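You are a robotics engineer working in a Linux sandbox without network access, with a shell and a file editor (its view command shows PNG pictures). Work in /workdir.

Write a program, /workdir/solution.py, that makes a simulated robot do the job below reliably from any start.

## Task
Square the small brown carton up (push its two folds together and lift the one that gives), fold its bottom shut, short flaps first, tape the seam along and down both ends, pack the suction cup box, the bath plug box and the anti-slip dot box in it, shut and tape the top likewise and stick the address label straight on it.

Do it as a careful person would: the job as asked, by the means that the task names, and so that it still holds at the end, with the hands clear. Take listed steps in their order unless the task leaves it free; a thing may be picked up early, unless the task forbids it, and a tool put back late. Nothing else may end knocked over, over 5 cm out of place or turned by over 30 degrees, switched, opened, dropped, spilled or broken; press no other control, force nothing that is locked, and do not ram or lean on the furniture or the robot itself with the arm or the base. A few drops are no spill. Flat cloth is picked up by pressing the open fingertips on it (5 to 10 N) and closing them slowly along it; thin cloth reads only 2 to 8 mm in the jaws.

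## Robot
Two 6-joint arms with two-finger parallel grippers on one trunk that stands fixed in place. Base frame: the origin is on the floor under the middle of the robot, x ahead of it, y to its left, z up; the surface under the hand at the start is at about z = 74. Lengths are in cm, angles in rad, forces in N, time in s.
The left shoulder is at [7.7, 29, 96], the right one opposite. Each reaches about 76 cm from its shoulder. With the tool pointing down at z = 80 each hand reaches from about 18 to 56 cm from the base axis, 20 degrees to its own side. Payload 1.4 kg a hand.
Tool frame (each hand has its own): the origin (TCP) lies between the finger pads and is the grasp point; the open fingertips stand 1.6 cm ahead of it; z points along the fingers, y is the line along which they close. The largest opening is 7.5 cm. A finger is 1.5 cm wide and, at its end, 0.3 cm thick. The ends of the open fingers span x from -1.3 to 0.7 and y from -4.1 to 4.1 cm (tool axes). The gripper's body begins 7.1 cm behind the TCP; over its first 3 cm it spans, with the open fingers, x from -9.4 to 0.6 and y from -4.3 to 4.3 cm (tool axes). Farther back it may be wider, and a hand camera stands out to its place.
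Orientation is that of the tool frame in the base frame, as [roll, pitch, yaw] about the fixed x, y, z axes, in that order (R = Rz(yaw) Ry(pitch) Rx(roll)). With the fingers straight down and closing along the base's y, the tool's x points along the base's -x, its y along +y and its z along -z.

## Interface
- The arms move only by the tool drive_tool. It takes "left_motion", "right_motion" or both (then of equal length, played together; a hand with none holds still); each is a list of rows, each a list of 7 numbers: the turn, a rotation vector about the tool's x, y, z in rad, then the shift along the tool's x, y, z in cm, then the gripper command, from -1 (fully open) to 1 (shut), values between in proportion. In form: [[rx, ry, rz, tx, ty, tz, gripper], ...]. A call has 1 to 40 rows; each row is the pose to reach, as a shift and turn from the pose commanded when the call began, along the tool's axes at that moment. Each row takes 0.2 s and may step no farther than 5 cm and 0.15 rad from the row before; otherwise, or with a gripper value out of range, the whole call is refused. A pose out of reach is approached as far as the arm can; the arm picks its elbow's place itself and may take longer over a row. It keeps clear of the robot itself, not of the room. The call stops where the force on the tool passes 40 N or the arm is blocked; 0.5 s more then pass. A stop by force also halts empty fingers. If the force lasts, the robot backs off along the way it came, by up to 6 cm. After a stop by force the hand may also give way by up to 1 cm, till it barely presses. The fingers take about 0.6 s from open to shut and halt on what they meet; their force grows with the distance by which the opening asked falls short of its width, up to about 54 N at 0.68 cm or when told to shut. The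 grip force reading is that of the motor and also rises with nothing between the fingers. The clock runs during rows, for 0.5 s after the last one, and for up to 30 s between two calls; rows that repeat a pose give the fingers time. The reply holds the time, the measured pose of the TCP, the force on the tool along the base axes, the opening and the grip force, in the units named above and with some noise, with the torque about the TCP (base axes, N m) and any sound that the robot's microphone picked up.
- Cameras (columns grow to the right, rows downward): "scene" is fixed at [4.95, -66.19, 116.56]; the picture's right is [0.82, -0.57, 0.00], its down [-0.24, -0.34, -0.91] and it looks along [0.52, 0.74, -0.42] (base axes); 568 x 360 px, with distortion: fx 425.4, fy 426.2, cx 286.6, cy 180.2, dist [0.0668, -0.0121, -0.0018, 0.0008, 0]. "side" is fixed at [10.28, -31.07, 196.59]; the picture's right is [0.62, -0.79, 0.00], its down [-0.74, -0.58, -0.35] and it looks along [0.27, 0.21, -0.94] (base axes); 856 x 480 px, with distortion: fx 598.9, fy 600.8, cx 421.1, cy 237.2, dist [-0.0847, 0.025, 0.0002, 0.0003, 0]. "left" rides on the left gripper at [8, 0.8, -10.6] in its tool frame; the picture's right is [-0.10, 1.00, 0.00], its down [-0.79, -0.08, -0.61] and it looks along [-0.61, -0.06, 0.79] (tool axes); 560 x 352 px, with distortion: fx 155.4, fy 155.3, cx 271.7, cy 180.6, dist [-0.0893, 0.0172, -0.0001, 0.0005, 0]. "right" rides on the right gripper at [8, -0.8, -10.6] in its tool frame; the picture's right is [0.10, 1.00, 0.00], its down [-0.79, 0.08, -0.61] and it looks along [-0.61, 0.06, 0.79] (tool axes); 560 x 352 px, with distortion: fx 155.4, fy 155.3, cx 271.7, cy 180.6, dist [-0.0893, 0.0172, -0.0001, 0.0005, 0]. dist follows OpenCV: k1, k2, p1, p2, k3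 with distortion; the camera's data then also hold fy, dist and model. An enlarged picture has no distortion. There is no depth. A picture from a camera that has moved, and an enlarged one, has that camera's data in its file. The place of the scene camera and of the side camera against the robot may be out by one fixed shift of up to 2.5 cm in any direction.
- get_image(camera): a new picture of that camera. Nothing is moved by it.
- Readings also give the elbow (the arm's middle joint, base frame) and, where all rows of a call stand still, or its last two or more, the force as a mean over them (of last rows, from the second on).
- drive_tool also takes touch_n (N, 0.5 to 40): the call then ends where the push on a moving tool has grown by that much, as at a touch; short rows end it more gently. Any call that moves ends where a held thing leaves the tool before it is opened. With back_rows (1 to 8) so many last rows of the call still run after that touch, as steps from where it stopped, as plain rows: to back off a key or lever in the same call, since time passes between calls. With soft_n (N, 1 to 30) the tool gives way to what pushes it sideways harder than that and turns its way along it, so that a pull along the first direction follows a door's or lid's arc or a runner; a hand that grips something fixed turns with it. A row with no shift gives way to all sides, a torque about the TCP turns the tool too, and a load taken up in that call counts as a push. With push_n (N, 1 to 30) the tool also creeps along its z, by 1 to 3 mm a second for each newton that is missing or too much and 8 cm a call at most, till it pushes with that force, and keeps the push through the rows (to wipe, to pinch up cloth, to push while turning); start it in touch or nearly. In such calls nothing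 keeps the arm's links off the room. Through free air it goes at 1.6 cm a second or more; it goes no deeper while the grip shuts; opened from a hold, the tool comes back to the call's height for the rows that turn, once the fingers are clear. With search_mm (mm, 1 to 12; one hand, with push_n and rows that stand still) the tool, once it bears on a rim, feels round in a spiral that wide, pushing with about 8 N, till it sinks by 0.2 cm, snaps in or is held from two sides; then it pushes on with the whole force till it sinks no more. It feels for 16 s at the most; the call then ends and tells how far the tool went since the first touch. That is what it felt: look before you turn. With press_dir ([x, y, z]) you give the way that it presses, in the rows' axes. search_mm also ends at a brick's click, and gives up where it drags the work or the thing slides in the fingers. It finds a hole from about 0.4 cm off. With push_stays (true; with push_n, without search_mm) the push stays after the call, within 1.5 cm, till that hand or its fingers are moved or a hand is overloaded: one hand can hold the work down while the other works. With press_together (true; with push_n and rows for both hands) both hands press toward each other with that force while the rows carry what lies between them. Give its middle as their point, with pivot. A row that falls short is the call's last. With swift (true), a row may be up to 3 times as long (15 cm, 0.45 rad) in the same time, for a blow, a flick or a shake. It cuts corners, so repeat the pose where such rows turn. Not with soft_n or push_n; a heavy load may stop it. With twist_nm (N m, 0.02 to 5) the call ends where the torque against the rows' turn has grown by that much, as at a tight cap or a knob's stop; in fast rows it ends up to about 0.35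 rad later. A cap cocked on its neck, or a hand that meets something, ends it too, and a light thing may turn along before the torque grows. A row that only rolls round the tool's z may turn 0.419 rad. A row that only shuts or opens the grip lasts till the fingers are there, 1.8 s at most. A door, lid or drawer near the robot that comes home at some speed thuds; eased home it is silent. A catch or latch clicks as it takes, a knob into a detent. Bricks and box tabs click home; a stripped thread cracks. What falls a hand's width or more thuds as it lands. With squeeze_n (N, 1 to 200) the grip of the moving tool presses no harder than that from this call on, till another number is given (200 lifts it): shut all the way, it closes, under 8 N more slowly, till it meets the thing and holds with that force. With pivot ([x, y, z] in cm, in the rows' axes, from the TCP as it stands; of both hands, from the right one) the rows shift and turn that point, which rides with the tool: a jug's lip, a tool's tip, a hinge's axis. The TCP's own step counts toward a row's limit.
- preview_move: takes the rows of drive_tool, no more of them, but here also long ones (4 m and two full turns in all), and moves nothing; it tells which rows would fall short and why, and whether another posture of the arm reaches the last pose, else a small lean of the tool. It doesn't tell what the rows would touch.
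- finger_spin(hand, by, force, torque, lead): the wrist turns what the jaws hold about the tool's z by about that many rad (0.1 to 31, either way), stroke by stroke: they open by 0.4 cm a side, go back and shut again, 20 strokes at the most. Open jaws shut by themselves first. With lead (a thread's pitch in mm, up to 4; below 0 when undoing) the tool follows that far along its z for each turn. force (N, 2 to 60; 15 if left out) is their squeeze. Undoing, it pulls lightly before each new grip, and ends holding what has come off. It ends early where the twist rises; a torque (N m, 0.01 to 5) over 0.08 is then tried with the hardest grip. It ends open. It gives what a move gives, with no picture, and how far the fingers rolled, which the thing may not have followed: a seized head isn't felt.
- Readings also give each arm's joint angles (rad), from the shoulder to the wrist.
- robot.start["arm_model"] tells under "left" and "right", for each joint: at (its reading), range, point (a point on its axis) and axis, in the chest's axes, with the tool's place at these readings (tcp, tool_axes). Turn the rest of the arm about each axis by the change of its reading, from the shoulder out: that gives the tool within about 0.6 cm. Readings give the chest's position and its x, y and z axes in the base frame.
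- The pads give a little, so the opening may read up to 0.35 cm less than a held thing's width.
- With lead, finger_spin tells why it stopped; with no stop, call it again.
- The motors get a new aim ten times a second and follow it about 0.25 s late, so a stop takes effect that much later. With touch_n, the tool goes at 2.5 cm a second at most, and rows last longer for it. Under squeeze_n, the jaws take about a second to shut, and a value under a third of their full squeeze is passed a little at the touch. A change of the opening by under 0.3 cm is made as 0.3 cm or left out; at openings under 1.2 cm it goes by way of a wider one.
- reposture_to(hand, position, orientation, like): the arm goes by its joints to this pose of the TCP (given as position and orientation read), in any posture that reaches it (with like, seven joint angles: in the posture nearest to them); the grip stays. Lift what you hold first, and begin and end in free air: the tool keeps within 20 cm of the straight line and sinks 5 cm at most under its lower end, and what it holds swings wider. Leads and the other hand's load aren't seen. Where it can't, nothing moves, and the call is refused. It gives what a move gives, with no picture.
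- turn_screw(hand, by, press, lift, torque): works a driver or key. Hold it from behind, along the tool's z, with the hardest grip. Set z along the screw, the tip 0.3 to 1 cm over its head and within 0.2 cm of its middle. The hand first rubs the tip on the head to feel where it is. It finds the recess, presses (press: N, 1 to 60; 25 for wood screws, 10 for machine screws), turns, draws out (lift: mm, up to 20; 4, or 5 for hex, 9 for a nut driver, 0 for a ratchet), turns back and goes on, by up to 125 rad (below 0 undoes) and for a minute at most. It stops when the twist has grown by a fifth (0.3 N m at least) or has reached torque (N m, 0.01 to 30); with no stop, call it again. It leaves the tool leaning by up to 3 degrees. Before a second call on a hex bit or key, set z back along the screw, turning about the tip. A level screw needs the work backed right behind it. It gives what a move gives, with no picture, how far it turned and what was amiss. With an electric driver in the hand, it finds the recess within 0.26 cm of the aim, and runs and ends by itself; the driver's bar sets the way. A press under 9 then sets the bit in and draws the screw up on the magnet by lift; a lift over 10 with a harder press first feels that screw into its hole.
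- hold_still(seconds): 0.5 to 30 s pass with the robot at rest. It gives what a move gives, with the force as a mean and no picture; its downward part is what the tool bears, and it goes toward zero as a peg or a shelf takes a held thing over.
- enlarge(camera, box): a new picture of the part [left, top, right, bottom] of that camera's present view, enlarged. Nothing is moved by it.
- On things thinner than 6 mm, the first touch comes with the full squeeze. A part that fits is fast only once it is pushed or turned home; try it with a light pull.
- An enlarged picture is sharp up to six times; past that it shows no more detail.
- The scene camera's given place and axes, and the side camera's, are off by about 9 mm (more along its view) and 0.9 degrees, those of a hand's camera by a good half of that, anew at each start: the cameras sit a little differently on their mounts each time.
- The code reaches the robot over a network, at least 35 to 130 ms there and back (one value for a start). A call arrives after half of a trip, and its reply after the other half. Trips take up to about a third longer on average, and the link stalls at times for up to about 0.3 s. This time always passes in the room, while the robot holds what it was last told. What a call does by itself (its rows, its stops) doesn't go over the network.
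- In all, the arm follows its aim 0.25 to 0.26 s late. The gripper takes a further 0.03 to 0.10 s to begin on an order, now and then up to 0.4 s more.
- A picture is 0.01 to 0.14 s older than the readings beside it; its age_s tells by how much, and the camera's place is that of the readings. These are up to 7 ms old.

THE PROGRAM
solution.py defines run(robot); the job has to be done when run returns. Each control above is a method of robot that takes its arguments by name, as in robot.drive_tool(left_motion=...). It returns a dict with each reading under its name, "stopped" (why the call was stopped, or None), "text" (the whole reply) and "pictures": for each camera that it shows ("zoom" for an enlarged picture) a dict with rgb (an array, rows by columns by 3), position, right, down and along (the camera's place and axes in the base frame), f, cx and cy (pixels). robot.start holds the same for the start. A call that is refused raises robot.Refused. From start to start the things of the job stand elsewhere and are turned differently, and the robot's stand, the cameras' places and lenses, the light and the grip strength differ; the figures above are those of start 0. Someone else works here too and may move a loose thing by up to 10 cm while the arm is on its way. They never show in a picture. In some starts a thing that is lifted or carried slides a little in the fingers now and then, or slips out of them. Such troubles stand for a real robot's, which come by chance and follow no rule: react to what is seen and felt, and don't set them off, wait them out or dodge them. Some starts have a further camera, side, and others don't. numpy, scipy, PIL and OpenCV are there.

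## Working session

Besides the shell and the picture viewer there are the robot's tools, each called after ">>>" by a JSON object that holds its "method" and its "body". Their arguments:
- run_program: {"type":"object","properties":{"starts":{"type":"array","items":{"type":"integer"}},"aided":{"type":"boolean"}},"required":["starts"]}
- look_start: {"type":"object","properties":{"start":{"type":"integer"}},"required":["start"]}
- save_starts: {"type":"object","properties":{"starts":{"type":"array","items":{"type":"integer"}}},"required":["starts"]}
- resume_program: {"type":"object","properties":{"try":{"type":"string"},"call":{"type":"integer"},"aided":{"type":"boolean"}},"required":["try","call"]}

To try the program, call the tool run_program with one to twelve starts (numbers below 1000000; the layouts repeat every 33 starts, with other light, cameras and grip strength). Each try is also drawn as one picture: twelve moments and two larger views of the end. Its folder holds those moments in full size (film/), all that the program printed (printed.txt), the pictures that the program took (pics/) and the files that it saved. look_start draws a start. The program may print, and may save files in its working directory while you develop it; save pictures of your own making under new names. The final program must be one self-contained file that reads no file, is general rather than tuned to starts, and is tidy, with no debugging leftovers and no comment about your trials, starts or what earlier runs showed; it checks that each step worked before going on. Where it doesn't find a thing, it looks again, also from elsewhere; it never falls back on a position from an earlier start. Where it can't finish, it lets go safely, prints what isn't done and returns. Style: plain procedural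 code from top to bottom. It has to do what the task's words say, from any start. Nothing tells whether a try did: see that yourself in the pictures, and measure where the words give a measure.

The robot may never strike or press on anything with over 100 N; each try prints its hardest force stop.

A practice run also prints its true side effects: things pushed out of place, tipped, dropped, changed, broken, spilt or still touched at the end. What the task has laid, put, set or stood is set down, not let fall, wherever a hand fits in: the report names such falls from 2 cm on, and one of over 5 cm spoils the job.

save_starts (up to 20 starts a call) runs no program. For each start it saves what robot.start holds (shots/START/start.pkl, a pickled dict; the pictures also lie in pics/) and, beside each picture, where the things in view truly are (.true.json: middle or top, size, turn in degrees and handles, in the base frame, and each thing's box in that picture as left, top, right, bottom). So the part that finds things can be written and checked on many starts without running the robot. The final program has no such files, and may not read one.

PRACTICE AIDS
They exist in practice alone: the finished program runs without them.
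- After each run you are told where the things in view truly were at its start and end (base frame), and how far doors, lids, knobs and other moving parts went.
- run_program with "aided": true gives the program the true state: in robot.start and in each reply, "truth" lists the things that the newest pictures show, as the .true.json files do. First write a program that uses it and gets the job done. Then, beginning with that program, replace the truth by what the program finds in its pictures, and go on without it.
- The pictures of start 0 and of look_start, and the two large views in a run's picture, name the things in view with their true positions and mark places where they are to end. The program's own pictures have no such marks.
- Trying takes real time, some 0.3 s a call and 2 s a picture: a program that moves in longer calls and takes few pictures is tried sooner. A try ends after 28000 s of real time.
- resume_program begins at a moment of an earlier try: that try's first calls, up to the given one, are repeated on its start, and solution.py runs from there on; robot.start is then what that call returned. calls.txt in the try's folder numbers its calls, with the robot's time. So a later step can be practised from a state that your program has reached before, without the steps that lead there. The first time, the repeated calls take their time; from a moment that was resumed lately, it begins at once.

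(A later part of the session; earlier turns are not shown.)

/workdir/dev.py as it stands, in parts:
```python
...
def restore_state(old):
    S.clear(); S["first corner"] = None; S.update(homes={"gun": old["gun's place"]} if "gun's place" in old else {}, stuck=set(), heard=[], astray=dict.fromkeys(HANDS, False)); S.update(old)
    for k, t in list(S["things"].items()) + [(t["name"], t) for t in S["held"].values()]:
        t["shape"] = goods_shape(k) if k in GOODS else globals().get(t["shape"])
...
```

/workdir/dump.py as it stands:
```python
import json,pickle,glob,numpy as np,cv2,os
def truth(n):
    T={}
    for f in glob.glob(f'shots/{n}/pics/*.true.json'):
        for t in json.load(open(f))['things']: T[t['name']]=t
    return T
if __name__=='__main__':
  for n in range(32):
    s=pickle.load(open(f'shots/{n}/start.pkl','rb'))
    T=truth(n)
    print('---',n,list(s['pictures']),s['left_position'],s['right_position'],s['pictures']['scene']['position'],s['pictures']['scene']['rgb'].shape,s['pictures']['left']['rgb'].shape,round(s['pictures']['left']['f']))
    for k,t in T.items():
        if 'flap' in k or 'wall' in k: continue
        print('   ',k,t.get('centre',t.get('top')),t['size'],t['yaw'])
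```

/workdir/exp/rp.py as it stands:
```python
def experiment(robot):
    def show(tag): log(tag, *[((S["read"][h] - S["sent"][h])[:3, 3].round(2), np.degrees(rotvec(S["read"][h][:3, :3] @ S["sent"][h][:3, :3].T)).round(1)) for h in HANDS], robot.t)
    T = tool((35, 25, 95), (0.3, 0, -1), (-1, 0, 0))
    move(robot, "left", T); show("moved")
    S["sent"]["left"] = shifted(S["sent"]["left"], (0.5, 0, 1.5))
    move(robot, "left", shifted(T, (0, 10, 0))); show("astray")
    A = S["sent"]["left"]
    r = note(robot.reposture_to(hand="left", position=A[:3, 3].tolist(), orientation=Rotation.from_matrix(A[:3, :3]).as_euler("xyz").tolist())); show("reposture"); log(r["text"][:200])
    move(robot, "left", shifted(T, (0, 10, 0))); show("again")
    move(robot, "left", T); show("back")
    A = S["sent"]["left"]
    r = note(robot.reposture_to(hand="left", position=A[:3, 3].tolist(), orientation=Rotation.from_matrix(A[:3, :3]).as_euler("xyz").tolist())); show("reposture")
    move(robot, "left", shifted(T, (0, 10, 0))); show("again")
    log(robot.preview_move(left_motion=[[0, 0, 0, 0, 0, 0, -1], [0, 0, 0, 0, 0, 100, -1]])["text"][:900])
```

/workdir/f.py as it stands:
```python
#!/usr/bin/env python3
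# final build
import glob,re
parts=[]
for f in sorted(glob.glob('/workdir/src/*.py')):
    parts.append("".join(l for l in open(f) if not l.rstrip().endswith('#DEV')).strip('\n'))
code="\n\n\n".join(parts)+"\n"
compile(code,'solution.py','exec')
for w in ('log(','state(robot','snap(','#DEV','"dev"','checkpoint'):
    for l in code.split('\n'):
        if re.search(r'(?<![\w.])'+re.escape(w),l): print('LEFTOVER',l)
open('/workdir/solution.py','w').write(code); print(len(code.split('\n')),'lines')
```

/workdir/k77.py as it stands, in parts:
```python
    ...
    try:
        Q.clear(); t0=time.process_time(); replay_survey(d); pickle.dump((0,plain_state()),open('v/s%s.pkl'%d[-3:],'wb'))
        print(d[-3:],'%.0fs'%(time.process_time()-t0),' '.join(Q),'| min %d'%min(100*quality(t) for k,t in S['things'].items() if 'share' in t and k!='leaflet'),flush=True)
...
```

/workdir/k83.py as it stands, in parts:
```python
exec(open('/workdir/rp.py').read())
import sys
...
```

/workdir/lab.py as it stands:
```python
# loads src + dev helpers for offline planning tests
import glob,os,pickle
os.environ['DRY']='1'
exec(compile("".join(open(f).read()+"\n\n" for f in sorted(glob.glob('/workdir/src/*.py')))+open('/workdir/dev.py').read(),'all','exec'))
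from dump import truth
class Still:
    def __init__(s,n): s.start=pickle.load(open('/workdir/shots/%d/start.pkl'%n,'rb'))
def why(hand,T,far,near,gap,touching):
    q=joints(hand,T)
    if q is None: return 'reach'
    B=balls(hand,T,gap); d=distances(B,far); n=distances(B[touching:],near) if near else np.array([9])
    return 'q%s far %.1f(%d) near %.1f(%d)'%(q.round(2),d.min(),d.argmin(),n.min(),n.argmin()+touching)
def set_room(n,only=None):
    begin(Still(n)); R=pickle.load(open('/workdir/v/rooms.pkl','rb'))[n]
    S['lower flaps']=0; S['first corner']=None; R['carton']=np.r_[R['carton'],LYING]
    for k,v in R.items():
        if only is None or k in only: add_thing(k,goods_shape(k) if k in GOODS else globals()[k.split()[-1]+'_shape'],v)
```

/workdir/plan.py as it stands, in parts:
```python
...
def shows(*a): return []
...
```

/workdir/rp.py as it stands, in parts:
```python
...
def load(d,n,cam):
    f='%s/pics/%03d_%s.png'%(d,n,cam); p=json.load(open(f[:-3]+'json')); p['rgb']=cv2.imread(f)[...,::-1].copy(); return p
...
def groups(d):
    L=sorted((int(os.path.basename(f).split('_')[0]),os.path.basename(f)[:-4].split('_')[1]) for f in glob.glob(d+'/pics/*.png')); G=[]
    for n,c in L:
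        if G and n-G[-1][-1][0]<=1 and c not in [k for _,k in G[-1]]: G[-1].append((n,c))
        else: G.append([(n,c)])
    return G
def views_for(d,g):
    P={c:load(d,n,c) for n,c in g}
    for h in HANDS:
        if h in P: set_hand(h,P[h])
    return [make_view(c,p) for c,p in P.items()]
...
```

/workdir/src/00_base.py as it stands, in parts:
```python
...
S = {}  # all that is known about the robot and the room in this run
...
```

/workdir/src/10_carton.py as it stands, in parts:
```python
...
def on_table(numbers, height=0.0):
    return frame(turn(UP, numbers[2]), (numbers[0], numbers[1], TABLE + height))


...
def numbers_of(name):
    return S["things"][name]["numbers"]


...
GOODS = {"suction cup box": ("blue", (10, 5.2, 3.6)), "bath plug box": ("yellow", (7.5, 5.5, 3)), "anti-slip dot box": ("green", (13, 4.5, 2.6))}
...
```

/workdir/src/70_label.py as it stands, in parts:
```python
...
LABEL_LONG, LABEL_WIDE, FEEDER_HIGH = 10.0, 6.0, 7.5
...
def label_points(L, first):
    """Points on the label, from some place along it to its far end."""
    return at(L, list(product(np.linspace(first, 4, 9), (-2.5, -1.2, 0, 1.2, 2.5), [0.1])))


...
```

View /workdir/v/a.jpg

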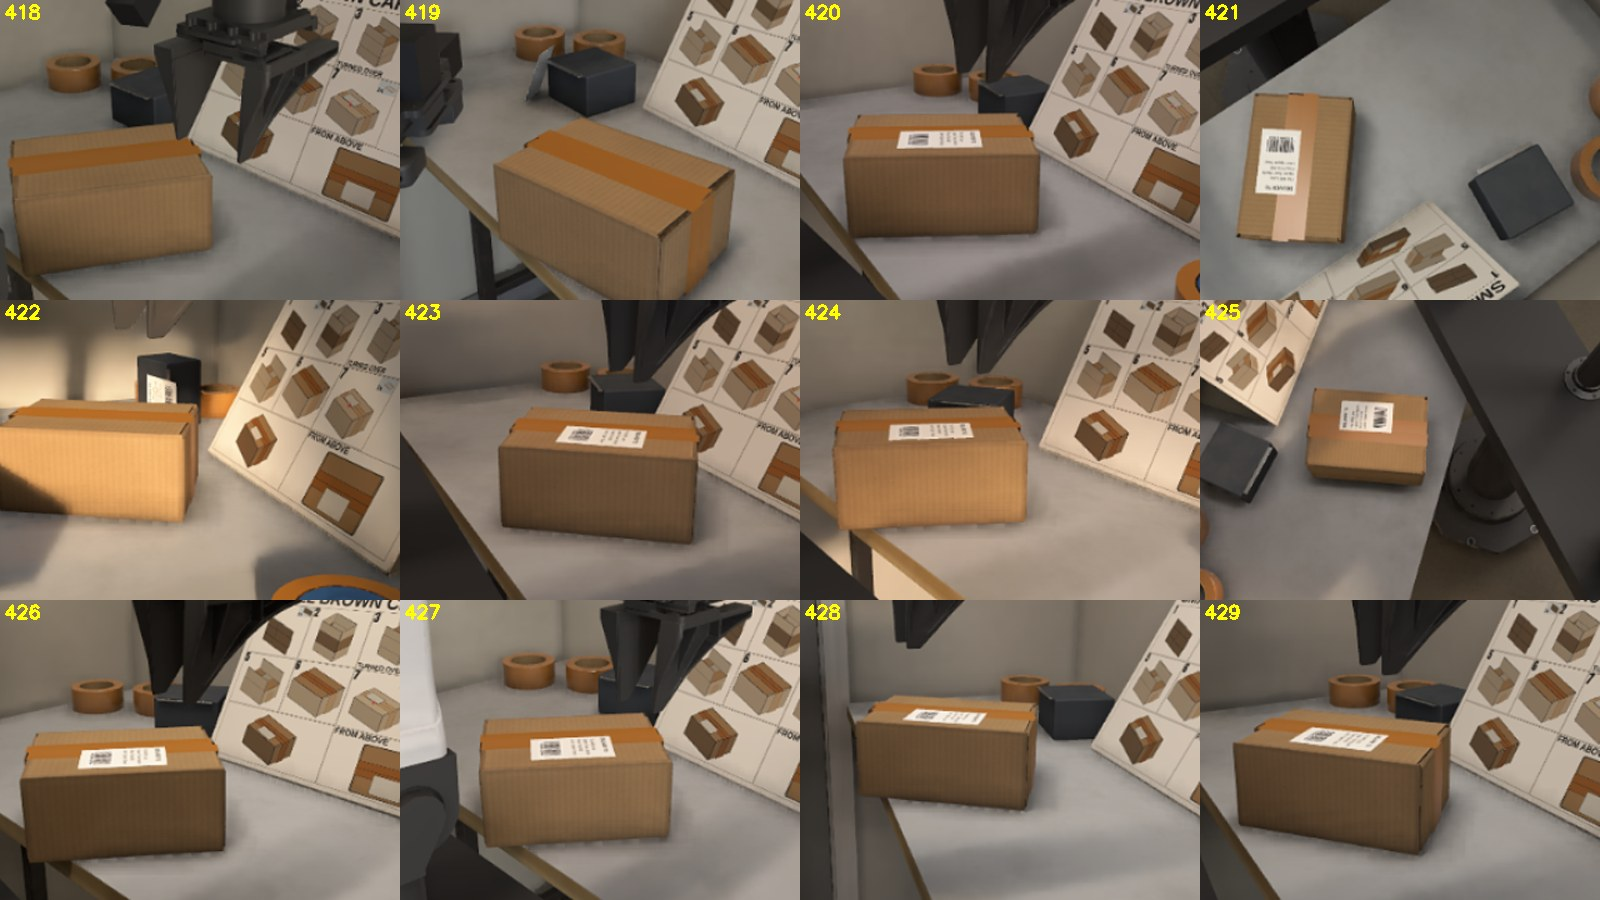

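```bash
cd /workdir && cat src/70_label.py && grep -n "def shows" -A16 src/*.py
```

```text
# ---------------------------------------------------------------- the label
# The label's frame: origin in its middle, x from its free end into the feeder, z out of its printed face.

LABEL_LONG, LABEL_WIDE, FEEDER_HIGH = 10.0, 6.0, 7.5
LABEL_HELD = 1.4  # so much of its end lies between the fingers
DABS = list(product((1, -1), (15, 0, 30, -15), (0, 20, -20, 40, -40)))  # the ways round and the leans of the hand that presses it on


def feeder_shape(numbers):
    L = on_table(numbers, FEEDER_HIGH)
    return [block(L @ frame(None, (0, 0, 0.02)), (LABEL_LONG, LABEL_WIDE, 0.04), "bright"), block(L @ frame(None, (3.77, 0, -FEEDER_HIGH / 2)), (10.6, 11.7, FEEDER_HIGH), "dark")]


def label_grip(sign, lean, swing, straight=False):
    """Tool pose on the label's end, which it bends by `lean` until the label is free and lies straight."""
    z = vec(cos(swing), sin(swing), 0)
    return frame(turn((0, 1, 0), 0 if straight else lean), (LABEL_HELD - LABEL_LONG / 2, 0, 0)) @ tool((0, 0, 0), z, sign * cross(UP, z), TIP)


def laying(P, key, rise):
    """The left hand while the label's far end is at its place P and the label rises to the fingers at an angle."""
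    start = vec(LABEL_HELD - LABEL_LONG / 2, 0, 0)
    lifted = vec(LABEL_LONG / 2, 0, 0) + (LABEL_LONG - LABEL_HELD) * vec(-cos(rise), 0, sin(rise))
    return P @ shifted(label_grip(key[0], 30, key[2]), lifted - start)


def dabbing(P, key, along, height=0.0):
    """The right hand's fingertips side by side on the label."""
    return P @ tool((along, 0, height), (-sin(key[1]), sin(key[2]), -cos(key[1])), (key[0], 0, 0), TIP)


def dabbing_room(P, key, far, near):
    return min(2.0, *[margin("right", dabbing(P, key, along, height), far, near, 4.0) for along, height in ((4.5, 0), (-4.5, 0), (4.5, 6))])


def label_places(C, far, near):
    """The places for the label on the carton's top, square to its edges, where the right hand can press it on; with a liking each."""
    places = [(seam_frame(C) @ frame(turn(UP, yaw), (0, across, 0)), liking) for yaw, across, liking in ((180, 3.1, 0), (180, -3.1, -0.3), (-90, 0, -1))]
    return [(P, liking) for P, liking in places if any(dabbing_room(P, key, far, near) > 0.3 for key in DABS)]


def plan_laying(C, key):
    """The worth of the best place for a label in the left fingers, and that place."""
    far, near = fixtures(), packed(carton_blocks(C, 90, [90] * 4))
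    options = [(min(2.0, *[margin("left", laying(P, key, rise), far, near, 1.2) for rise in (8, 50, 80)]), liking, P) for P, liking in label_places(C, far, near)]
    return max([(spare + liking, P) for spare, liking, P in options if spare > 0], key=lambda option: option[0], default=(-99, None))


def labelling_room(C, _):
    return min(plan_laying(C, (sign, 0, 0))[0] for sign in (1, -1)) + 1


def label_points(L, first):
    """Points on the label, from some place along it to its far end."""
    return at(L, list(product(np.linspace(first, 4, 9), (-2.5, -1.2, 0, 1.2, 2.5), [0.1])))


def take_label(robot):
    """Pinch the label's free end with the left hand and peel it off its feeder."""
    make_workable(robot, [labelling_room])
    look(robot, "feeder")
    L, far, near = on_table(numbers_of("feeder"), FEEDER_HIGH), room("feeder"), packed(parts_of("feeder")[1:])

    def peeling(key):
        return [shifted(L @ label_grip(*key), UP * up - L[:3, 0] * back) for up, back in ((0, 4), (0, 0), (2, 0), (5, 1), (10, 5))]

    def worth(key):
        spare = min(2.0, *[margin("left", T, far, near, 3.0) for T in peeling(key)])
        return min(spare, plan_laying(carton()[0], key)[0]) - key[1] / 40 - abs(key[2]) / 30 if spare > 0 else -99

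    key = max(product((1, -1), (15, 25, 35, 45, 55), (0, 15, -15, 30, -30)), key=worth)
    log("! label", key, float(worth(key)))  #DEV
    if worth(key) < -9:
        raise Failed("the label or its place is out of reach")
    make_way(robot, "left", *peeling(key))
    travel(robot, "left", peeling(key)[0], gap_command(3))
    confirm(robot, "feeder")
    L = on_table(numbers_of("feeder"), FEEDER_HIGH)
    settle(robot, "left", peeling(key)[1])
    set_grip(robot, "left", SHUT, 5)
    state(robot, "pinched", ["left"]); tr(robot, "address"); snap(robot, "pinched", L[:3, 3], 12, ("scene", "left"))  #DEV
    S["load"]["left"] = np.array([(*at(inv(label_grip(*key, True)), (x, y, 0)), 1.2) for x in (-2, 1, 4) for y in (-2, 2)])
    move(robot, "left", *peeling(key)[2:], cm=0.7)
    tr(robot, "address"); snap(robot, "peeled", L[:3, 3] + UP * 5, 14, ("scene", "left"))  #DEV
    if min(shows(robot, "bright", label_points(L, 0.5)), default=0) > 0.55:
        del S["load"]["left"]
        raise Failed("the label stays on its feeder")
    S["label's grip"] = key


def stick_label(robot):
    """Lay the label's far end on the carton, hold it down with the right fingertips, let go and press it on all along."""
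    if "left" not in S["load"]:
        take_label(robot)
    look(robot, "carton")
    key, far, near = S["label's grip"], room("carton"), packed(parts_of("carton"))
    P = plan_laying(carton()[0], key)[1]
    if P is None:
        raise Failed("the label's place is out of reach")

    def worth(press):
        spare = dabbing_room(P, press, far, near)
        if spare > -1:
            spare = min(spare, between(balls("left", laying(P, key, 8), 1.2), balls("right", dabbing(P, press, 0), 2.0)))
        return spare - (abs(press[1] - 15) + abs(press[2])) / 40

    def dab(along):
        return [dabbing(P, press, along, 1.5), dabbing(P, press, along), bearing("right", dabbing(P, press, along), -UP * 7)]

    press, on_top = max(DABS, key=worth), inv(seam_frame(carton()[0])) @ P
    make_way(robot, "left", laying(P, key, 30))
    travel(robot, "left", shifted(laying(P, key, 30), UP * 4))
    confirm(robot, "carton")
    P = seam_frame(carton()[0]) @ on_top
    tr(robot, "address"); snap(robot, "over", P[:3, 3], 14)  #DEV
    settle(robot, "left", shifted(laying(P, key, 30), UP * 2.5))
    move(robot, "left", *[laying(P, key, rise) for rise in (30, 20, 10)], cm=0.6)
    tr(robot, "address"); snap(robot, "laid", P[:3, 3], 14)  #DEV
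    travel(robot, "right", dabbing(P, press, 3.5, 3), gap_command(2))
    move(robot, "right", *dab(3.5), cm=0.8)
    move(robot, "right", *dab(3.5)[::-1], *dab(0.5), cm=0.8)
    del S["load"]["left"]
    set_grip(robot, "left", gap_command(1.3))
    move(robot, "left", shifted(laying(P, key, 10), UP * 0.5 - P[:3, 0] * 4), cm=0.6)
    withdraw(robot, "left")
    move(robot, "right", *dab(0.5)[::-1])
    set_grip(robot, "right", gap_command(3.6))
    for along in (-2, -4.2, 0, 2, 4.2):
        move(robot, "right", *dab(along), cm=0.8)
        move(robot, "right", *dab(along)[::-1], cm=0.8)
    move(robot, "right", dabbing(P, press, 4.2, 6))
    tr(robot, "address"); snap(robot, "done", P[:3, 3], 14, ("scene", "right")); log("want", P[:3, 3], yaw_of(P[:3, 0]))  #DEV
    if max(shows(robot, "white", label_points(P, -3.5)), default=1) < 0.3:
        raise Failed("the label is not on the carton")
src/35_survey.py:242:def shows(robot, kind, points):
src/35_survey.py-243-    """For each camera that can see some points, the share of them that has a colour."""
src/35_survey.py-244-    seen = []
src/35_survey.py-245-    for view in views_of(robot, points.mean(axis=0)):
src/35_survey.py-246-        colours, shown = colours_at(view, project(view, points))
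src/35_survey.py-247-        shown &= first_hit(view["T"][:3, 3], points, packed([part for name in S["things"] for part in coloured(name)]))[1] > np.linalg.norm(points - view["T"][:3, 3], axis=1) - 1
src/35_survey.py-248-        if shown.sum() > len(points) / 3:
src/35_survey.py-249-            seen.append(likeness(colours[shown], kind).mean())
src/35_survey.py-250-    log("  shows", kind, np.round(seen, 2))  #DEV
src/35_survey.py-251-    return seen
```

```bash
cd /workdir && sleep 200; cat v/sv_a.txt v/sv_b.txt | cut -c1-250; grep -n "def restore_state" -A12 src/*.py lab.py | head -40; grep -n "def plain_state" -A6 src/*.py lab.py; tail -30 runs/102_start420/calls.txt | cut -c1-150
```

```text
418 37s pape 80 gun 83 feed 88 suct 62 bath 50 anti 79 roll 68 othe 60 pape 76 gun 83 feed 85 suct 64 bath 55 anti 78 roll 61 othe 62 | min 55
419 37s pape 79 gun 77 feed 91 suct 71 bath 76 anti 49 roll 78 othe 69 pape 81 gun 77 feed 90 suct 78 bath 79 anti 49 roll 75 othe 72 | min 54
420 37s pape 74 gun 67 feed 88 suct 70 bath 72 anti 72 roll 80 othe 75 pape 73 gun 72 feed 87 suct 74 bath 73 anti 70 roll 77 othe 73 | min 67
421 36s pape 74 gun 73 feed 92 suct 70 bath 57 anti 70 roll 80 othe 76 pape 70 gun 76 feed 91 suct 74 bath 60 anti 72 roll 80 othe 73 | min 61
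422 40s pape 75 gun 83 feed 78 suct 88 bath 87 anti 81 roll 77 othe 75 pape 71 gun 84 feed 77 suct 87 bath 86 anti 84 roll 75 othe 73 | min 72
423 37s pape 82 gun 80 feed 87 suct 62 bath 46 anti 59 roll 84 othe 78 pape 77 gun 78 feed 87 suct 63 bath 52 anti 62 roll 84 othe 78 | min 47
424 38s pape 85 gun 77 feed 89 suct 84 bath 74 anti 66 roll 70 othe 70 pape 85 gun 81 feed 89 suct 84 bath 76 anti 67 roll 75 othe 70 | min 66
425 34s pape 84 gun 78 feed 92 suct 80 bath 84 anti 74 roll 84 othe 86 pape 85 gun 82 feed 90 suct 78 bath 83 anti 76 roll 85 othe 87 | min 78
426 37s pape 67 gun 77 feed 88 suct 80 bath 77 anti 79 roll 84 othe 77 pape 71 gun 77 feed 88 suct 82 bath 76 anti 78 roll 81 othe 79 | min 75
427 36s pape 76 gun 74 feed 87 suct 65 bath 64 anti 74 roll 77 othe 73 pape 70 gun 77 feed 86 suct 66 bath 68 anti 70 roll 77 othe 69 | min 65
428 36s pape 77 gun 80 feed 81 suct 85 bath 61 anti 78 roll 67 othe 65 pape 77 gun 82 feed 85 suct 85 bath 69 anti 77 roll 70 othe 68 | min 68
429 38s pape 77 gun 83 feed 83 suct 74 bath 82 anti 76 roll 80 othe 70 pape 75 gun 81 feed 84 suct 78 bath 85 anti 79 roll 79 othe 79 | min 76
609 1079.3 s drive_tool
610 1080.2 s drive_tool
611 1083.1 s drive_tool
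612 1087.3 s drive_tool
613 1089.3 s drive_tool
614 1093.0 s drive_tool
615 1094.5 s drive_tool
616 1096.5 s drive_tool
617 1097.9 s drive_tool
618 1099.1 s drive_tool
619 1100.5 s drive_tool
620 1103.0 s drive_tool
621 1104.8 s drive_tool
622 1107.0 s drive_tool
623 1108.9 s drive_tool
624 1111.7 s drive_tool
625 1113.5 s drive_tool
626 1115.8 s drive_tool
627 1117.6 s drive_tool
628 1119.8 s drive_tool
629 1121.6 s drive_tool
630 1122.7 s drive_tool
631 1122.8 s get_image
632 1123.0 s get_image
633 1123.1 s get_image
634 1123.3 s get_image
635 1128.9 s drive_tool
636 1133.9 s drive_tool
637 1137.9 s drive_tool
638 1140.3 s drive_tool
```

```bash
cd /workdir && grep -n "restore_state\|plain_state" -r *.py src exp | head -5; grep -n "def views_of" -A14 src/*.py; cat > k78.py <<'E'
exec(open('/workdir/rp.py').read())
import sys
def log(*a): pass
for d in sys.argv[1:]:
    st=pickle.load(open('v/s%s.pkl'%d[-3:],'rb'))[1]
    restore_state(st)
    G=groups(d); out=[]
    L=on_table(numbers_of("feeder"), FEEDER_HIGH)
    for k in ("carton",*GOODS): S['things'].pop(k,None)
    for g in G[-7:]:
        V=views_for(d,g)
        views_of=lambda robot,p: V
        out.append('%d%s'%(g[0][0],[int(100*x) for x in shows(None,"bright",label_points(L,0.5))]))
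    print(d[-3:],' '.join(out).replace(', ',','),flush=True)
E
export OMP_NUM_THREADS=1; (python plan.py 0,1 > v/p1.txt 2>&1 &) ; python k78.py runs/102_start4* 2>&1 | tail -20
```

```text
c.py:4:restore_state(pickle.load(open(f'{d}/ck_{sys.argv[2]}.pkl','rb'))[1]); R={x[0]:x for x in pickle.load(open(d+'/rec.pkl','rb'))}
dev.py:61:    keep = plain_state()
dev.py:68:        restore_state(old)
dev.py:196:def plain_state():
dev.py:199:def restore_state(old):
src/35_survey.py:121:def views_of(robot, point):
src/35_survey.py-122-    """The views of the fixed cameras and of those on the hands that face a point."""
src/35_survey.py-123-    return [snapshot(robot, camera) for camera in S["cameras"] if camera not in HANDS or unit(at(inv(S["pose"][camera]), point) - CAMERA) @ GAZE > 0.4]
src/35_survey.py-124-
src/35_survey.py-125-
src/35_survey.py-126-def middle_of(name):
src/35_survey.py-127-    """The middle of a thing and how far it reaches from there."""
src/35_survey.py-128-    corners = np.vstack([at(T, CORNERS * half) for T, half, _ in coloured(name)])
src/35_survey.py-129-    middle = (corners.min(axis=0) + corners.max(axis=0)) / 2
src/35_survey.py-130-    return middle, np.linalg.norm(corners - middle, axis=1).max()
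src/35_survey.py-131-
src/35_survey.py-132-
src/35_survey.py-133-def peer(robot, hands, middle, size, liking, left_out=None):
src/35_survey.py-134-    """Take the hand that suits best to where its camera sees round a point, along a direction that a function likes; gives that view."""
src/35_survey.py-135-    blocks, options = room(), []
418 674[0,6,9] 679[89] 681[33] 683[16] 685[14] 687[21] 693[1,2,9]
419 1043[6,5] 1052[0,2,1,1] 1061[0,2,1,1] 1070[0,2,1,1] 1079[0,3,2,1] 1088[0,2,1,1] 1097[0,2,1,1]
420 599[99,64,99] 607[99,72,99] 614[99,20,99] 619[99,20,100,99] 627[4,20,5,8] 632[7,11] 657[9,11]
421 567[99,0,100] 577[99,0,100] 584[99,0,100] 589[99,100,100] 595[11,8,10,0] 600[15,13] 625[13,4,14]
422 747[60,42,79] 752[] 754[] 756[] 758[] 760[] 766[60,43,79]
423 600[0,99] 610[0,99] 617[0,99] 622[99,0,100,100] 629[4,0,9,30] 634[8,0,14] 661[5,0,14]
424 618[84,37,92,99] 628[84,38,99] 635[85,13,93,99] 640[100,99] 647[26,2,7,9] 652[1,10] 676[0,9]
425 677[100,74,100,100] 686[100,100,100] 693[100,78,100,100] 698[100,100,100] 706[20,23,17,55] 711[20,13,15] 737[18,1]
426 569[100,80,99] 577[100,87,99] 584[100,94,99] 589[100,99] 597[8,8,9,11] 602[8,12] 626[11,12]
427 550[96] 560[96] 567[63,96] 572[100,97] 579[8,3,51] 584[5] 609[8,5]
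428 604[100,90,99] 613[100,90,100] 620[100,100] 625[100,64,100] 632[9,7,17] 637[11,0,20] 664[4,10,20]
429 585[98,99] 593[98,99] 600[98,79,99] 605[99,80,100,99] 612[2,9,18,32] 617[3,19] 643[3,2,19]
```

```bash
cd /workdir && export OMP_NUM_THREADS=1; sed -i 's/for g in G\[-7:\]:/for g in [g for g in G if 570<g[0][0]<600]:/' k78.py && python k78.py runs/102_start418 | tail; python plan.py 3,4 2>&1 | tail -8 | cut -c1-250; cat v/p1.txt | tail -8 | cut -c1-250; cat src/65_pack.py
```

```text
418 576[52,98] 581[47,91,98] 589[43,0,6] 598[1,4,9]
3 OK t726 cpu 69 pinch 2 pass 7 gun 2
4 OK t686 cpu 62 pinch 2 pass 5 gun 2
0 OK t681 cpu 45 pinch 2 pass 6 gun 2
# ---------------------------------------------------------------- packing
# The short flaps swing deep into the carton's ends, so the highest box is pushed to the middle of the near wall, the others go along the far one.

PACKING = {  # how far across and along the carton a box is laid, its turn, the hand's tilt toward the arm, and the grip's place and lean along the box
    "bath plug box": (4.2, 7.0, 0, 20, -3.0, 19), "suction cup box": (-1.6, 0.1, 15, 5, 0.3, 4), "anti-slip dot box": (3.9, -4.4, 0, 18, 4.5, 7)}
ENTRY = dict(zip(PACKING, (5.5, 1.6, -2.2)))  # so far along the carton a box goes in, for the gripper's back to pass the short flap behind it


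def packing_grip(name, sign):
    return box_grip(name, sign, *PACKING[name][4:], 0)


def far_side(C, hand):
    """The sign of the carton's x that leads away from an arm."""
    return np.sign(C[:3, 0] @ (C[:3, 3] - ARM_BASE[hand]))


def stowing(C, hand, name, way):
    """A box's foot on its way in: over the carton, inside it, over its place and there."""
    (across, along, yaw, tilt), out = PACKING[name][:4], far_side(C, hand)
    (long, wide, _), lean = GOODS[name][1], numbers_of("carton")[FLAPS][RIGHT if way > 0 else LEFT]
    raised, entry = wide / 2 * sin(abs(tilt)), min(ENTRY[name] + FLAP * sin(max(lean, 0)), (LONG - long) / 2 - 1.5)
    steps = ((0, entry, 19, 0), (0, entry, 6.3, 0), (across, along, 4.8 - 3 * raised, tilt), (across, along, raised + 0.2, tilt))
    return [C @ frame(turn((0, -out, 0), tilt) @ turn(UP, way * (90 + out * yaw)), (out * x, way * y, z + 1.5 * CARD - HIGH / 2)) for x, y, z, tilt in steps]


def plan_stowing(C):
    """The room to spare for the hand that reaches best into the carton, that hand, and the end that its camera is to face."""
    far, near, options = fixtures(), packed(carton_blocks(C, 90)), [(-9.0, None, 0)]
    for hand, way in [(hand, way) for hand, way in product(HANDS, (1, -1)) if S["first corner"] in (None, (far_side(C, hand), way))]:
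        poses = [F @ packing_grip(name, 1) for name in PACKING for F in stowing(C, hand, name, way)]
        spare = min(margin(hand, T, far) for T in poses)
        options.append((min([spare] + [margin(hand, T, far, near, 5.0, FINGERS) + 1 for T in poses if spare > 0]), hand, way))
    return max(options)


def packing_hold(hand, name, place, far):
    """The room to spare for taking a box from a place into the carton, and the way round that gives it."""
    return max((grip_room(hand, name, place, packing_grip(name, sign), far), sign) for sign in (1, -1))


def fetch_box(robot, hand, name):
    """Take a box in the grip for packing, if need be after passing it nearer; gives the way round that it is held."""
    def liking(place):
        spare, out = packing_hold(hand, name, place, far)[0], place[:2] - ARM_BASE[hand][:2]
        if spare > 1:
            return 15 + spare
        return np.hypot(*(place - numbers_of(name))[:2]) > 4 and 7 - abs(np.hypot(*out) - 35) / 8 - abs(wrap(place[2] - yaw_of(out), 180)) / 45

    for _ in range(4):
        far = around(name)
        spare, sign = packing_hold(hand, name, numbers_of(name), far)
        if spare > 0.5:
            take(robot, hand, name, packing_grip(name, sign))
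            return sign
        pass_box(robot, name, liking)
    raise Failed("the %s does not lie right for the hand" % name)


def in_carton(name):
    return (np.abs(at(inv(carton()[0]), on_table(numbers_of(name))[:3, 3])[:2]) < (WIDE / 2, LONG / 2)).all()


def lower_box(robot, hand, poses):
    """Take a held box down to the carton's floor; gives the way back."""
    for allowance in (0.6, 0.9, 1.2):
        look(robot, "carton", free=[other(hand)])
        see_grip(robot, hand)
        *way_in, place = poses()
        move(robot, hand, *way_in, cm=1.5)
        settle(robot, hand, way_in[-1], 0.3)
        sag = S["aim"][hand][:3, 3] - way_in[-1][:3, 3]
        move(robot, hand, shifted(place, sag), bearing(hand, shifted(place, sag), -UP * 3), cm=1.0)
        log("  lowered", (S["pose"][hand] - place)[:3, 3]); boxes_state(robot)  #DEV
        if S["pose"][hand][2, 3] < place[2, 3] + allowance:
            move(robot, hand, shifted(place, sag))
            return [shifted(place, sag + UP * 5)] + way_in[1::-1]
        move(robot, hand, *way_in[::-1], cm=1.5)
    raise Failed("the box does not reach the carton's floor")


def nudge_box(robot, hand, name, way):
    """Push the box that was just let go against the near wall with the shut fingers."""
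    C, side, (_, wide, high) = carton()[0], far_side(carton()[0], hand), GOODS[name][1]
    R, out = turn(UP, -way * side * PACKING[name][2]) @ (stowing(C, hand, name, way)[-1] @ packing_grip(name, 1))[:3, :3], C[:3, 0] * side

    def tips(across, height):
        return tip_at(C[:3, 3] + out * across + C[:3, 1] * 0.5 * way + UP * (high + height + 1.5 * CARD - HIGH / 2), R)

    behind = (at(S["pose"][hand], TIP) - C[:3, 3]) @ out + wide / 2 + 1.5
    move(robot, hand, tips(0, 2), cm=1)
    settle(robot, hand, tips(behind, 1.5), 0.3)
    move(robot, hand, shifted(S["aim"][hand], -UP * 3.3), tips(wide + 0.4 - WIDE / 2, -1.8), cm=0.8)
    boxes_state(robot)  #DEV
    move(robot, hand, tips(0, -1), tips(0, 3), cm=1.5)


def pack_box(robot, name):
    look(robot, name, free=() if in_carton(name) else HANDS)
    if not in_carton(name):
        make_workable(robot, PACKING_NEEDS)
        _, hand, way = plan_stowing(carton()[0])
        sign = fetch_box(robot, hand, name)

        def poses():
            return [F @ frame(turn(UP, 90 - 90 * sign)) @ grip_of(hand) for F in stowing(carton()[0], hand, name, way)]

        make_way(robot, hand, *poses())
        travel(robot, hand, poses()[0])
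        way_out = lower_box(robot, hand, poses)
        release(robot, hand, GOODS[name][1][1] + 0.8)
        S["first corner"] = far_side(carton()[0], hand), way
        move(robot, hand, way_out[0], cm=1)
        set_grip(robot, hand, SHUT, 6, squeeze_n=8)
        if S["gap"][hand] > 1:
            set_grip(robot, hand, OPEN)
        elif PACKING[name][0] < 0:
            nudge_box(robot, hand, name, way)
        move(robot, hand, *way_out[1:], cm=2, squeeze_n=200)
        look(robot, name, free=())
        if not in_carton(name):
            raise Failed("the %s is not in the carton" % name)
    del S["things"][name]
    snap(robot, "in", cams=HANDS); boxes_state(robot)  #DEV
```

```bash
cd /workdir && cat v/p1.txt | tail -3 | cut -c1-200; ./f.py && cp solution.py old/final_103.py && cp -r src old/src_ctx24 && python -m pyflakes solution.py 2>&1 | head
```

```text
0 OK t681 cpu 45 pinch 2 pass 6 gun 2
LEFTOVER COLOURS = {  # hue, its spread, least and most saturation, in the plane of log(red / green) and log(blue / green)
2700 lines
python3.13: No module named pyflakes
```

>>> {"method": "run_program", "body": {"starts": [430,431,432,433,434,435,436,437,438,439,440,441]}}

```text
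start 430: the program ran to its end; ended at 1294 s after 661 calls; force stops 0; side effects: none; picture: runs/103_start430/film.png
truly, at the start (base frame, cm): suction cup box middle [36.8, 41.9, 75.8], turned -62.0 degrees; small brown carton inside top [39.5, 13.2, 81.8], turned -50.0 degrees; bath plug box middle [23.5, 46.1, 75.5], turned 48.0 degrees; anti-slip dot box middle [26.0, 30.5, 75.3], turned -86.0 degrees; address label middle [49.9, 45.3, 81.5], turned -48.0 degrees; small brown carton left bottom flap middle [34.2, 13.3, 74.8], turned to 0.0 degrees (shut 90.0, open 0.0); small brown carton front bottom flap middle [36.1, 10.3, 74.2], turned to 0.0 degrees (shut 90.0, open 0.0); small brown carton back bottom flap middle [45.7, -1.2, 75.1], turned to 0.0 degrees (shut 90.0, open 0.0); small brown carton left wall middle [40.7, 18.7, 74.8], turned to 2.0 degrees (shut 90.0, open 0.0); small brown carton right bottom flap middle [48.3, -3.6, 74.4], turned to -0.0 degrees (shut 90.0, open 0.0); small brown carton left top flap middle [47.3, 24.2, 74.8], turned to 0.0 degrees (shut 90.0, open 0.0); small brown carton back wall middle [52.6, 4.5, 75.1], turned to 178.0 degrees (shut 90.0, open 0.0); small brown carton front top flap middle [49.8, 21.7, 74.2], turned to 0.0 degrees (shut 90.0, open 0.0); small brown carton right wall middle [54.8, 1.8, 74.4], turned to 2.0 degrees (shut 90.0, open 0.0); label feeder middle [52.3, 47.5, 77.7], turned -48.0 degrees; small brown carton back top flap middle [59.4, 10.2, 75.1], turned to 0.0 degrees (shut 90.0, open 0.0)
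truly, at the end (base frame, cm): small brown carton middle [46.9, 16.7, 79.2], turned -26.0 degrees; address label middle [42.4, 7.3, 84.5], turned -116.0 degrees; small brown carton left top flap middle [37.3, 13.0, 83.9], turned to 90.0 degrees (shut 90.0, open 0.0); small brown carton left wall middle [33.8, 14.6, 79.2], turned to 87.4 degrees (shut 90.0, open 0.0); small brown carton front top flap middle [45.2, 13.3, 84.3], turned to 90.2 degrees (shut 90.0, open 0.0); small brown carton back top flap middle [42.4, 6.1, 84.3], turned to 90.3 degrees (shut 90.0, open 0.0); label feeder middle [52.3, 47.5, 77.7], turned -47.0 degrees; small brown carton right top flap middle [50.4, 6.3, 83.9], turned to 90.0 degrees (shut 90.0, open 0.0); small brown carton back wall middle [40.8, 2.6, 79.2], turned to 92.6 degrees (shut 90.0, open 0.0); spare tape roll middle [31.8, 66.9, 76.4], turned -139.0 degrees; spare tape roll middle [45.0, 64.0, 76.4], turned -139.0 degrees; small brown carton right wall middle [53.9, 4.8, 79.2], turned to 87.4 degrees (shut 90.0, open 0.0)
truly, parts that move: small brown carton left bottom flap turns from 90 (shut) to 0 (open) degrees: 0 at the start, 0 to 160.3 on the way, 89.8 at the end; small brown carton front bottom flap turns from 90 (shut) to 0 (open) degrees: 0 at the start, -1.7 to 90.5 on the way, 90 at the end; small brown carton back bottom flap turns from 90 (shut) to 0 (open) degrees: 0 at the start, -8.9 to 90.6 on the way, 90 at the end; small brown carton left wall turns from 90 (shut) to 0 (open) degrees: 2 at the start, 2 to 135 on the way, 87.4 at the end; small brown carton right bottom flap turns from 90 (shut) to 0 (open) degrees: -0 at the start, -0 to 167.1 on the way, 89.7 at the end; small brown carton left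 top flap turns from 90 (shut) to 0 (open) degrees: 0 at the start, 0 to 149.4 on the way, 90 at the end; small brown carton back wall turns from 90 (shut) to 0 (open) degrees: 178 at the start, 45 to 178 on the way, 92.6 at the end; small brown carton front top flap turns from 90 (shut) to 0 (open) degrees: 0 at the start, -6 to 90.3 on the way, 90.2 at the end
Could not tape the bottom: the long flaps do not shut.
Could not pack the bath plug box: the bath plug box slipped from the fingers.
The carton is packed, taped and labelled.

start 431: the program ran to its end; ended at 1176 s after 574 calls; force stops 0; side effects: none; picture: runs/103_start431/film.png
truly, at the start (base frame, cm): suction cup box middle [23.5, 34.5, 75.8], turned 117.0 degrees; small brown carton inside top [43.4, 14.8, 81.8], turned -54.0 degrees; bath plug box middle [35.6, 35.3, 75.5], turned 142.0 degrees; anti-slip dot box middle [23.1, 54.2, 75.3], turned 54.0 degrees; address label middle [44.2, 45.6, 81.5], turned -30.0 degrees; small brown carton front bottom flap middle [39.8, 12.2, 74.2], turned to 0.0 degrees (shut 90.0, open 0.0); small brown carton left bottom flap middle [38.0, 15.3, 74.8], turned to 0.0 degrees (shut 90.0, open 0.0); small brown carton back bottom flap middle [48.6, 0.1, 75.1], turned to 0.0 degrees (shut 90.0, open 0.0); label feeder middle [45.9, 48.5, 77.7], turned -30.0 degrees; small brown carton right bottom flap middle [50.9, -2.5, 74.4], turned to -0.0 degrees (shut 90.0, open 0.0); small brown carton left wall middle [44.9, 20.3, 74.8], turned to 2.0 degrees (shut 90.0, open 0.0); small brown carton back wall middle [55.8, 5.3, 75.1], turned to 178.0 degrees (shut 90.0, open 0.0); small brown carton left top flap middle [51.8, 25.3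, 74.8], turned to 0.0 degrees (shut 90.0, open 0.0); small brown carton right wall middle [57.8, 2.4, 74.4], turned to 2.0 degrees (shut 90.0, open 0.0); small brown carton front top flap middle [54.2, 22.6, 74.2], turned to 0.0 degrees (shut 90.0, open 0.0); small brown carton back top flap middle [63.0, 10.5, 75.1], turned to 0.0 degrees (shut 90.0, open 0.0)
truly, at the end (base frame, cm): small brown carton middle [52.4, 14.8, 79.2], turned -22.0 degrees; address label middle [48.4, 5.4, 84.5], turned -112.0 degrees; small brown carton left top flap middle [42.9, 10.5, 83.9], turned to 90.0 degrees (shut 90.0, open 0.0); small brown carton left wall middle [39.3, 11.9, 79.2], turned to 88.5 degrees (shut 90.0, open 0.0); label feeder middle [45.9, 48.5, 77.7], turned -30.0 degrees; small brown carton front top flap middle [51.0, 11.3, 84.3], turned to 90.2 degrees (shut 90.0, open 0.0); small brown carton back top flap middle [48.4, 4.0, 84.3], turned to 90.3 degrees (shut 90.0, open 0.0); small brown carton right top flap middle [56.5, 4.8, 83.9], turned to 90.0 degrees (shut 90.0, open 0.0); small brown carton back wall middle [46.9, 0.5, 79.2], turned to 91.5 degrees (shut 90.0, open 0.0); small brown carton back bottom flap middle [48.4, 4.0, 74.2], turned to 90.0 degrees (shut 90.0, open 0.0)
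truly, parts that move: small brown carton front bottom flap turns from 90 (shut) to 0 (open) degrees: 0 at the start, 0 to 90.5 on the way, 90.1 at the end; small brown carton left bottom flap turns from 90 (shut) to 0 (open) degrees: 0 at the start, 0 to 161.5 on the way, 89.9 at the end; small brown carton back bottom flap turns from 90 (shut) to 0 (open) degrees: 0 at the start, -8.6 to 90.6 on the way, 90 at the end; small brown carton right bottom flap turns from 90 (shut) to 0 (open) degrees: -0 at the start, -0 to 167.7 on the way, 89.8 at the end; small brown carton left wall turns from 90 (shut) to 0 (open) degrees: 2 at the start, 2 to 135 on the way, 88.5 at the end; small brown carton back wall turns from 90 (shut) to 0 (open) degrees: 178 at the start, 45 to 178 on the way, 91.5 at the end; small brown carton left top flap turns from 90 (shut) to 0 (open) degrees: 0 at the start, 0 to 149.2 on the way, 90 at the end; small brown carton right wall turns from 90 (shut) to 0 (open) degrees: 2 at the start, 2 to 135 on the way, 88.5 at the end
The carton is packed, taped and labelled.

start 432: the program ran to its end; ended at 1029 s after 617 calls; force stops 0; side effects: none; picture: runs/103_start432/film.png
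truly, at the start (base frame, cm): suction cup box middle [35.9, 9.5, 75.8], turned 148.0 degrees; small brown carton inside top [46.9, -8.0, 81.8], turned -91.0 degrees; bath plug box middle [50.8, 10.2, 75.5], turned 12.0 degrees; anti-slip dot box middle [37.9, 26.4, 75.3], turned 142.0 degrees; address label middle [64.6, 13.0, 81.5], turned -91.0 degrees; small brown carton back bottom flap middle [42.1, -22.9, 75.1], turned to 0.0 degrees (shut 90.0, open 0.0); small brown carton front bottom flap middle [42.4, -7.9, 74.2], turned to 0.0 degrees (shut 90.0, open 0.0); small brown carton right bottom flap middle [42.4, -26.4, 74.4], turned to -0.0 degrees (shut 90.0, open 0.0); small brown carton left bottom flap middle [42.9, -4.4, 74.8], turned to 0.0 degrees (shut 90.0, open 0.0); small brown carton back wall middle [51.0, -23.1, 75.1], turned to 178.0 degrees (shut 90.0, open 0.0); small brown carton right wall middle [50.9, -26.7, 74.4], turned to 2.0 degrees (shut 90.0, open 0.0); small brown carton left wall middle [51.4, -4.6, 74.8], turned to 2.0 degrees (shut 90.0, open 0.0); small brown carton back top flap middle [59.8, -23.3, 75.1], turned to 0.0 degrees (shut 90.0, open 0.0); small brown carton right top flap middle [59.4, -26.8, 74.4], turned to -0.0 degrees (shut 90.0, open 0.0); small brown carton front top flap middle [60.2, -8.4, 74.2], turned to 0.0 degrees (shut 90.0, open 0.0); small brown carton left top flap middle [59.9, -4.8, 74.8], turned to 0.0 degrees (shut 90.0, open 0.0)
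truly, at the end (base frame, cm): small brown carton middle [44.0, -0.9, 79.2], turned -28.0 degrees; address label middle [38.8, -10.0, 84.5], turned -119.0 degrees; door lever middle [15.6, 51.5, 102.1], turned to -0.0 degrees (shut 0.0, open 40.0); small brown carton back top flap middle [38.5, -11.0, 84.3], turned to 90.3 degrees (shut 90.0, open 0.0); small brown carton back wall middle [36.7, -14.4, 79.2], turned to 89.9 degrees (shut 90.0, open 0.0); small brown carton right top flap middle [46.8, -11.1, 83.9], turned to 90.0 degrees (shut 90.0, open 0.0); small brown carton left top flap middle [33.9, -4.1, 83.9], turned to 90.0 degrees (shut 90.0, open 0.0); small brown carton front top flap middle [42.2, -4.2, 84.3], turned to 90.2 degrees (shut 90.0, open 0.0); small brown carton right wall middle [50.2, -13.0, 79.2], turned to 90.1 degrees (shut 90.0, open 0.0); blue tape gun middle [49.1, -50.2, 76.9], turned 8.0 degrees; small brown carton left wall middle [30.5, -2.3, 79.2], turned to 90.1 degrees (shut 90.0, open 0.0)
truly, parts that move: small brown carton back bottom flap turns from 90 (shut) to 0 (open) degrees: 0 at the start, -8.5 to 90.6 on the way, 90 at the end; small brown carton front bottom flap turns from 90 (shut) to 0 (open) degrees: 0 at the start, -3.1 to 90.5 on the way, 90.2 at the end; small brown carton right bottom flap turns from 90 (shut) to 0 (open) degrees: -0 at the start, -1.4 to 165.7 on the way, 89.9 at the end; small brown carton left bottom flap turns from 90 (shut) to 0 (open) degrees: 0 at the start, 0 to 164.1 on the way, 89.7 at the end; small brown carton back wall turns from 90 (shut) to 0 (open) degrees: 178 at the start, 45 to 178 on the way, 89.9 at the end; small brown carton right wall turns from 90 (shut) to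 0 (open) degrees: 2 at the start, 2 to 135 on the way, 90.1 at the end; small brown carton left wall turns from 90 (shut) to 0 (open) degrees: 2 at the start, 2 to 135 on the way, 90.1 at the end; small brown carton back top flap turns from 90 (shut) to 0 (open) degrees: 0 at the start, -7 to 90.3 on the way, 90.3 at the end
Could not pack the anti-slip dot box: the anti-slip dot box slipped from the fingers.
The carton is packed, taped and labelled.

start 433: the program ran to its end; ended at 1160 s after 634 calls; force stops 3, the hardest at 47 N; side effects: none; picture: runs/103_start433/film.png
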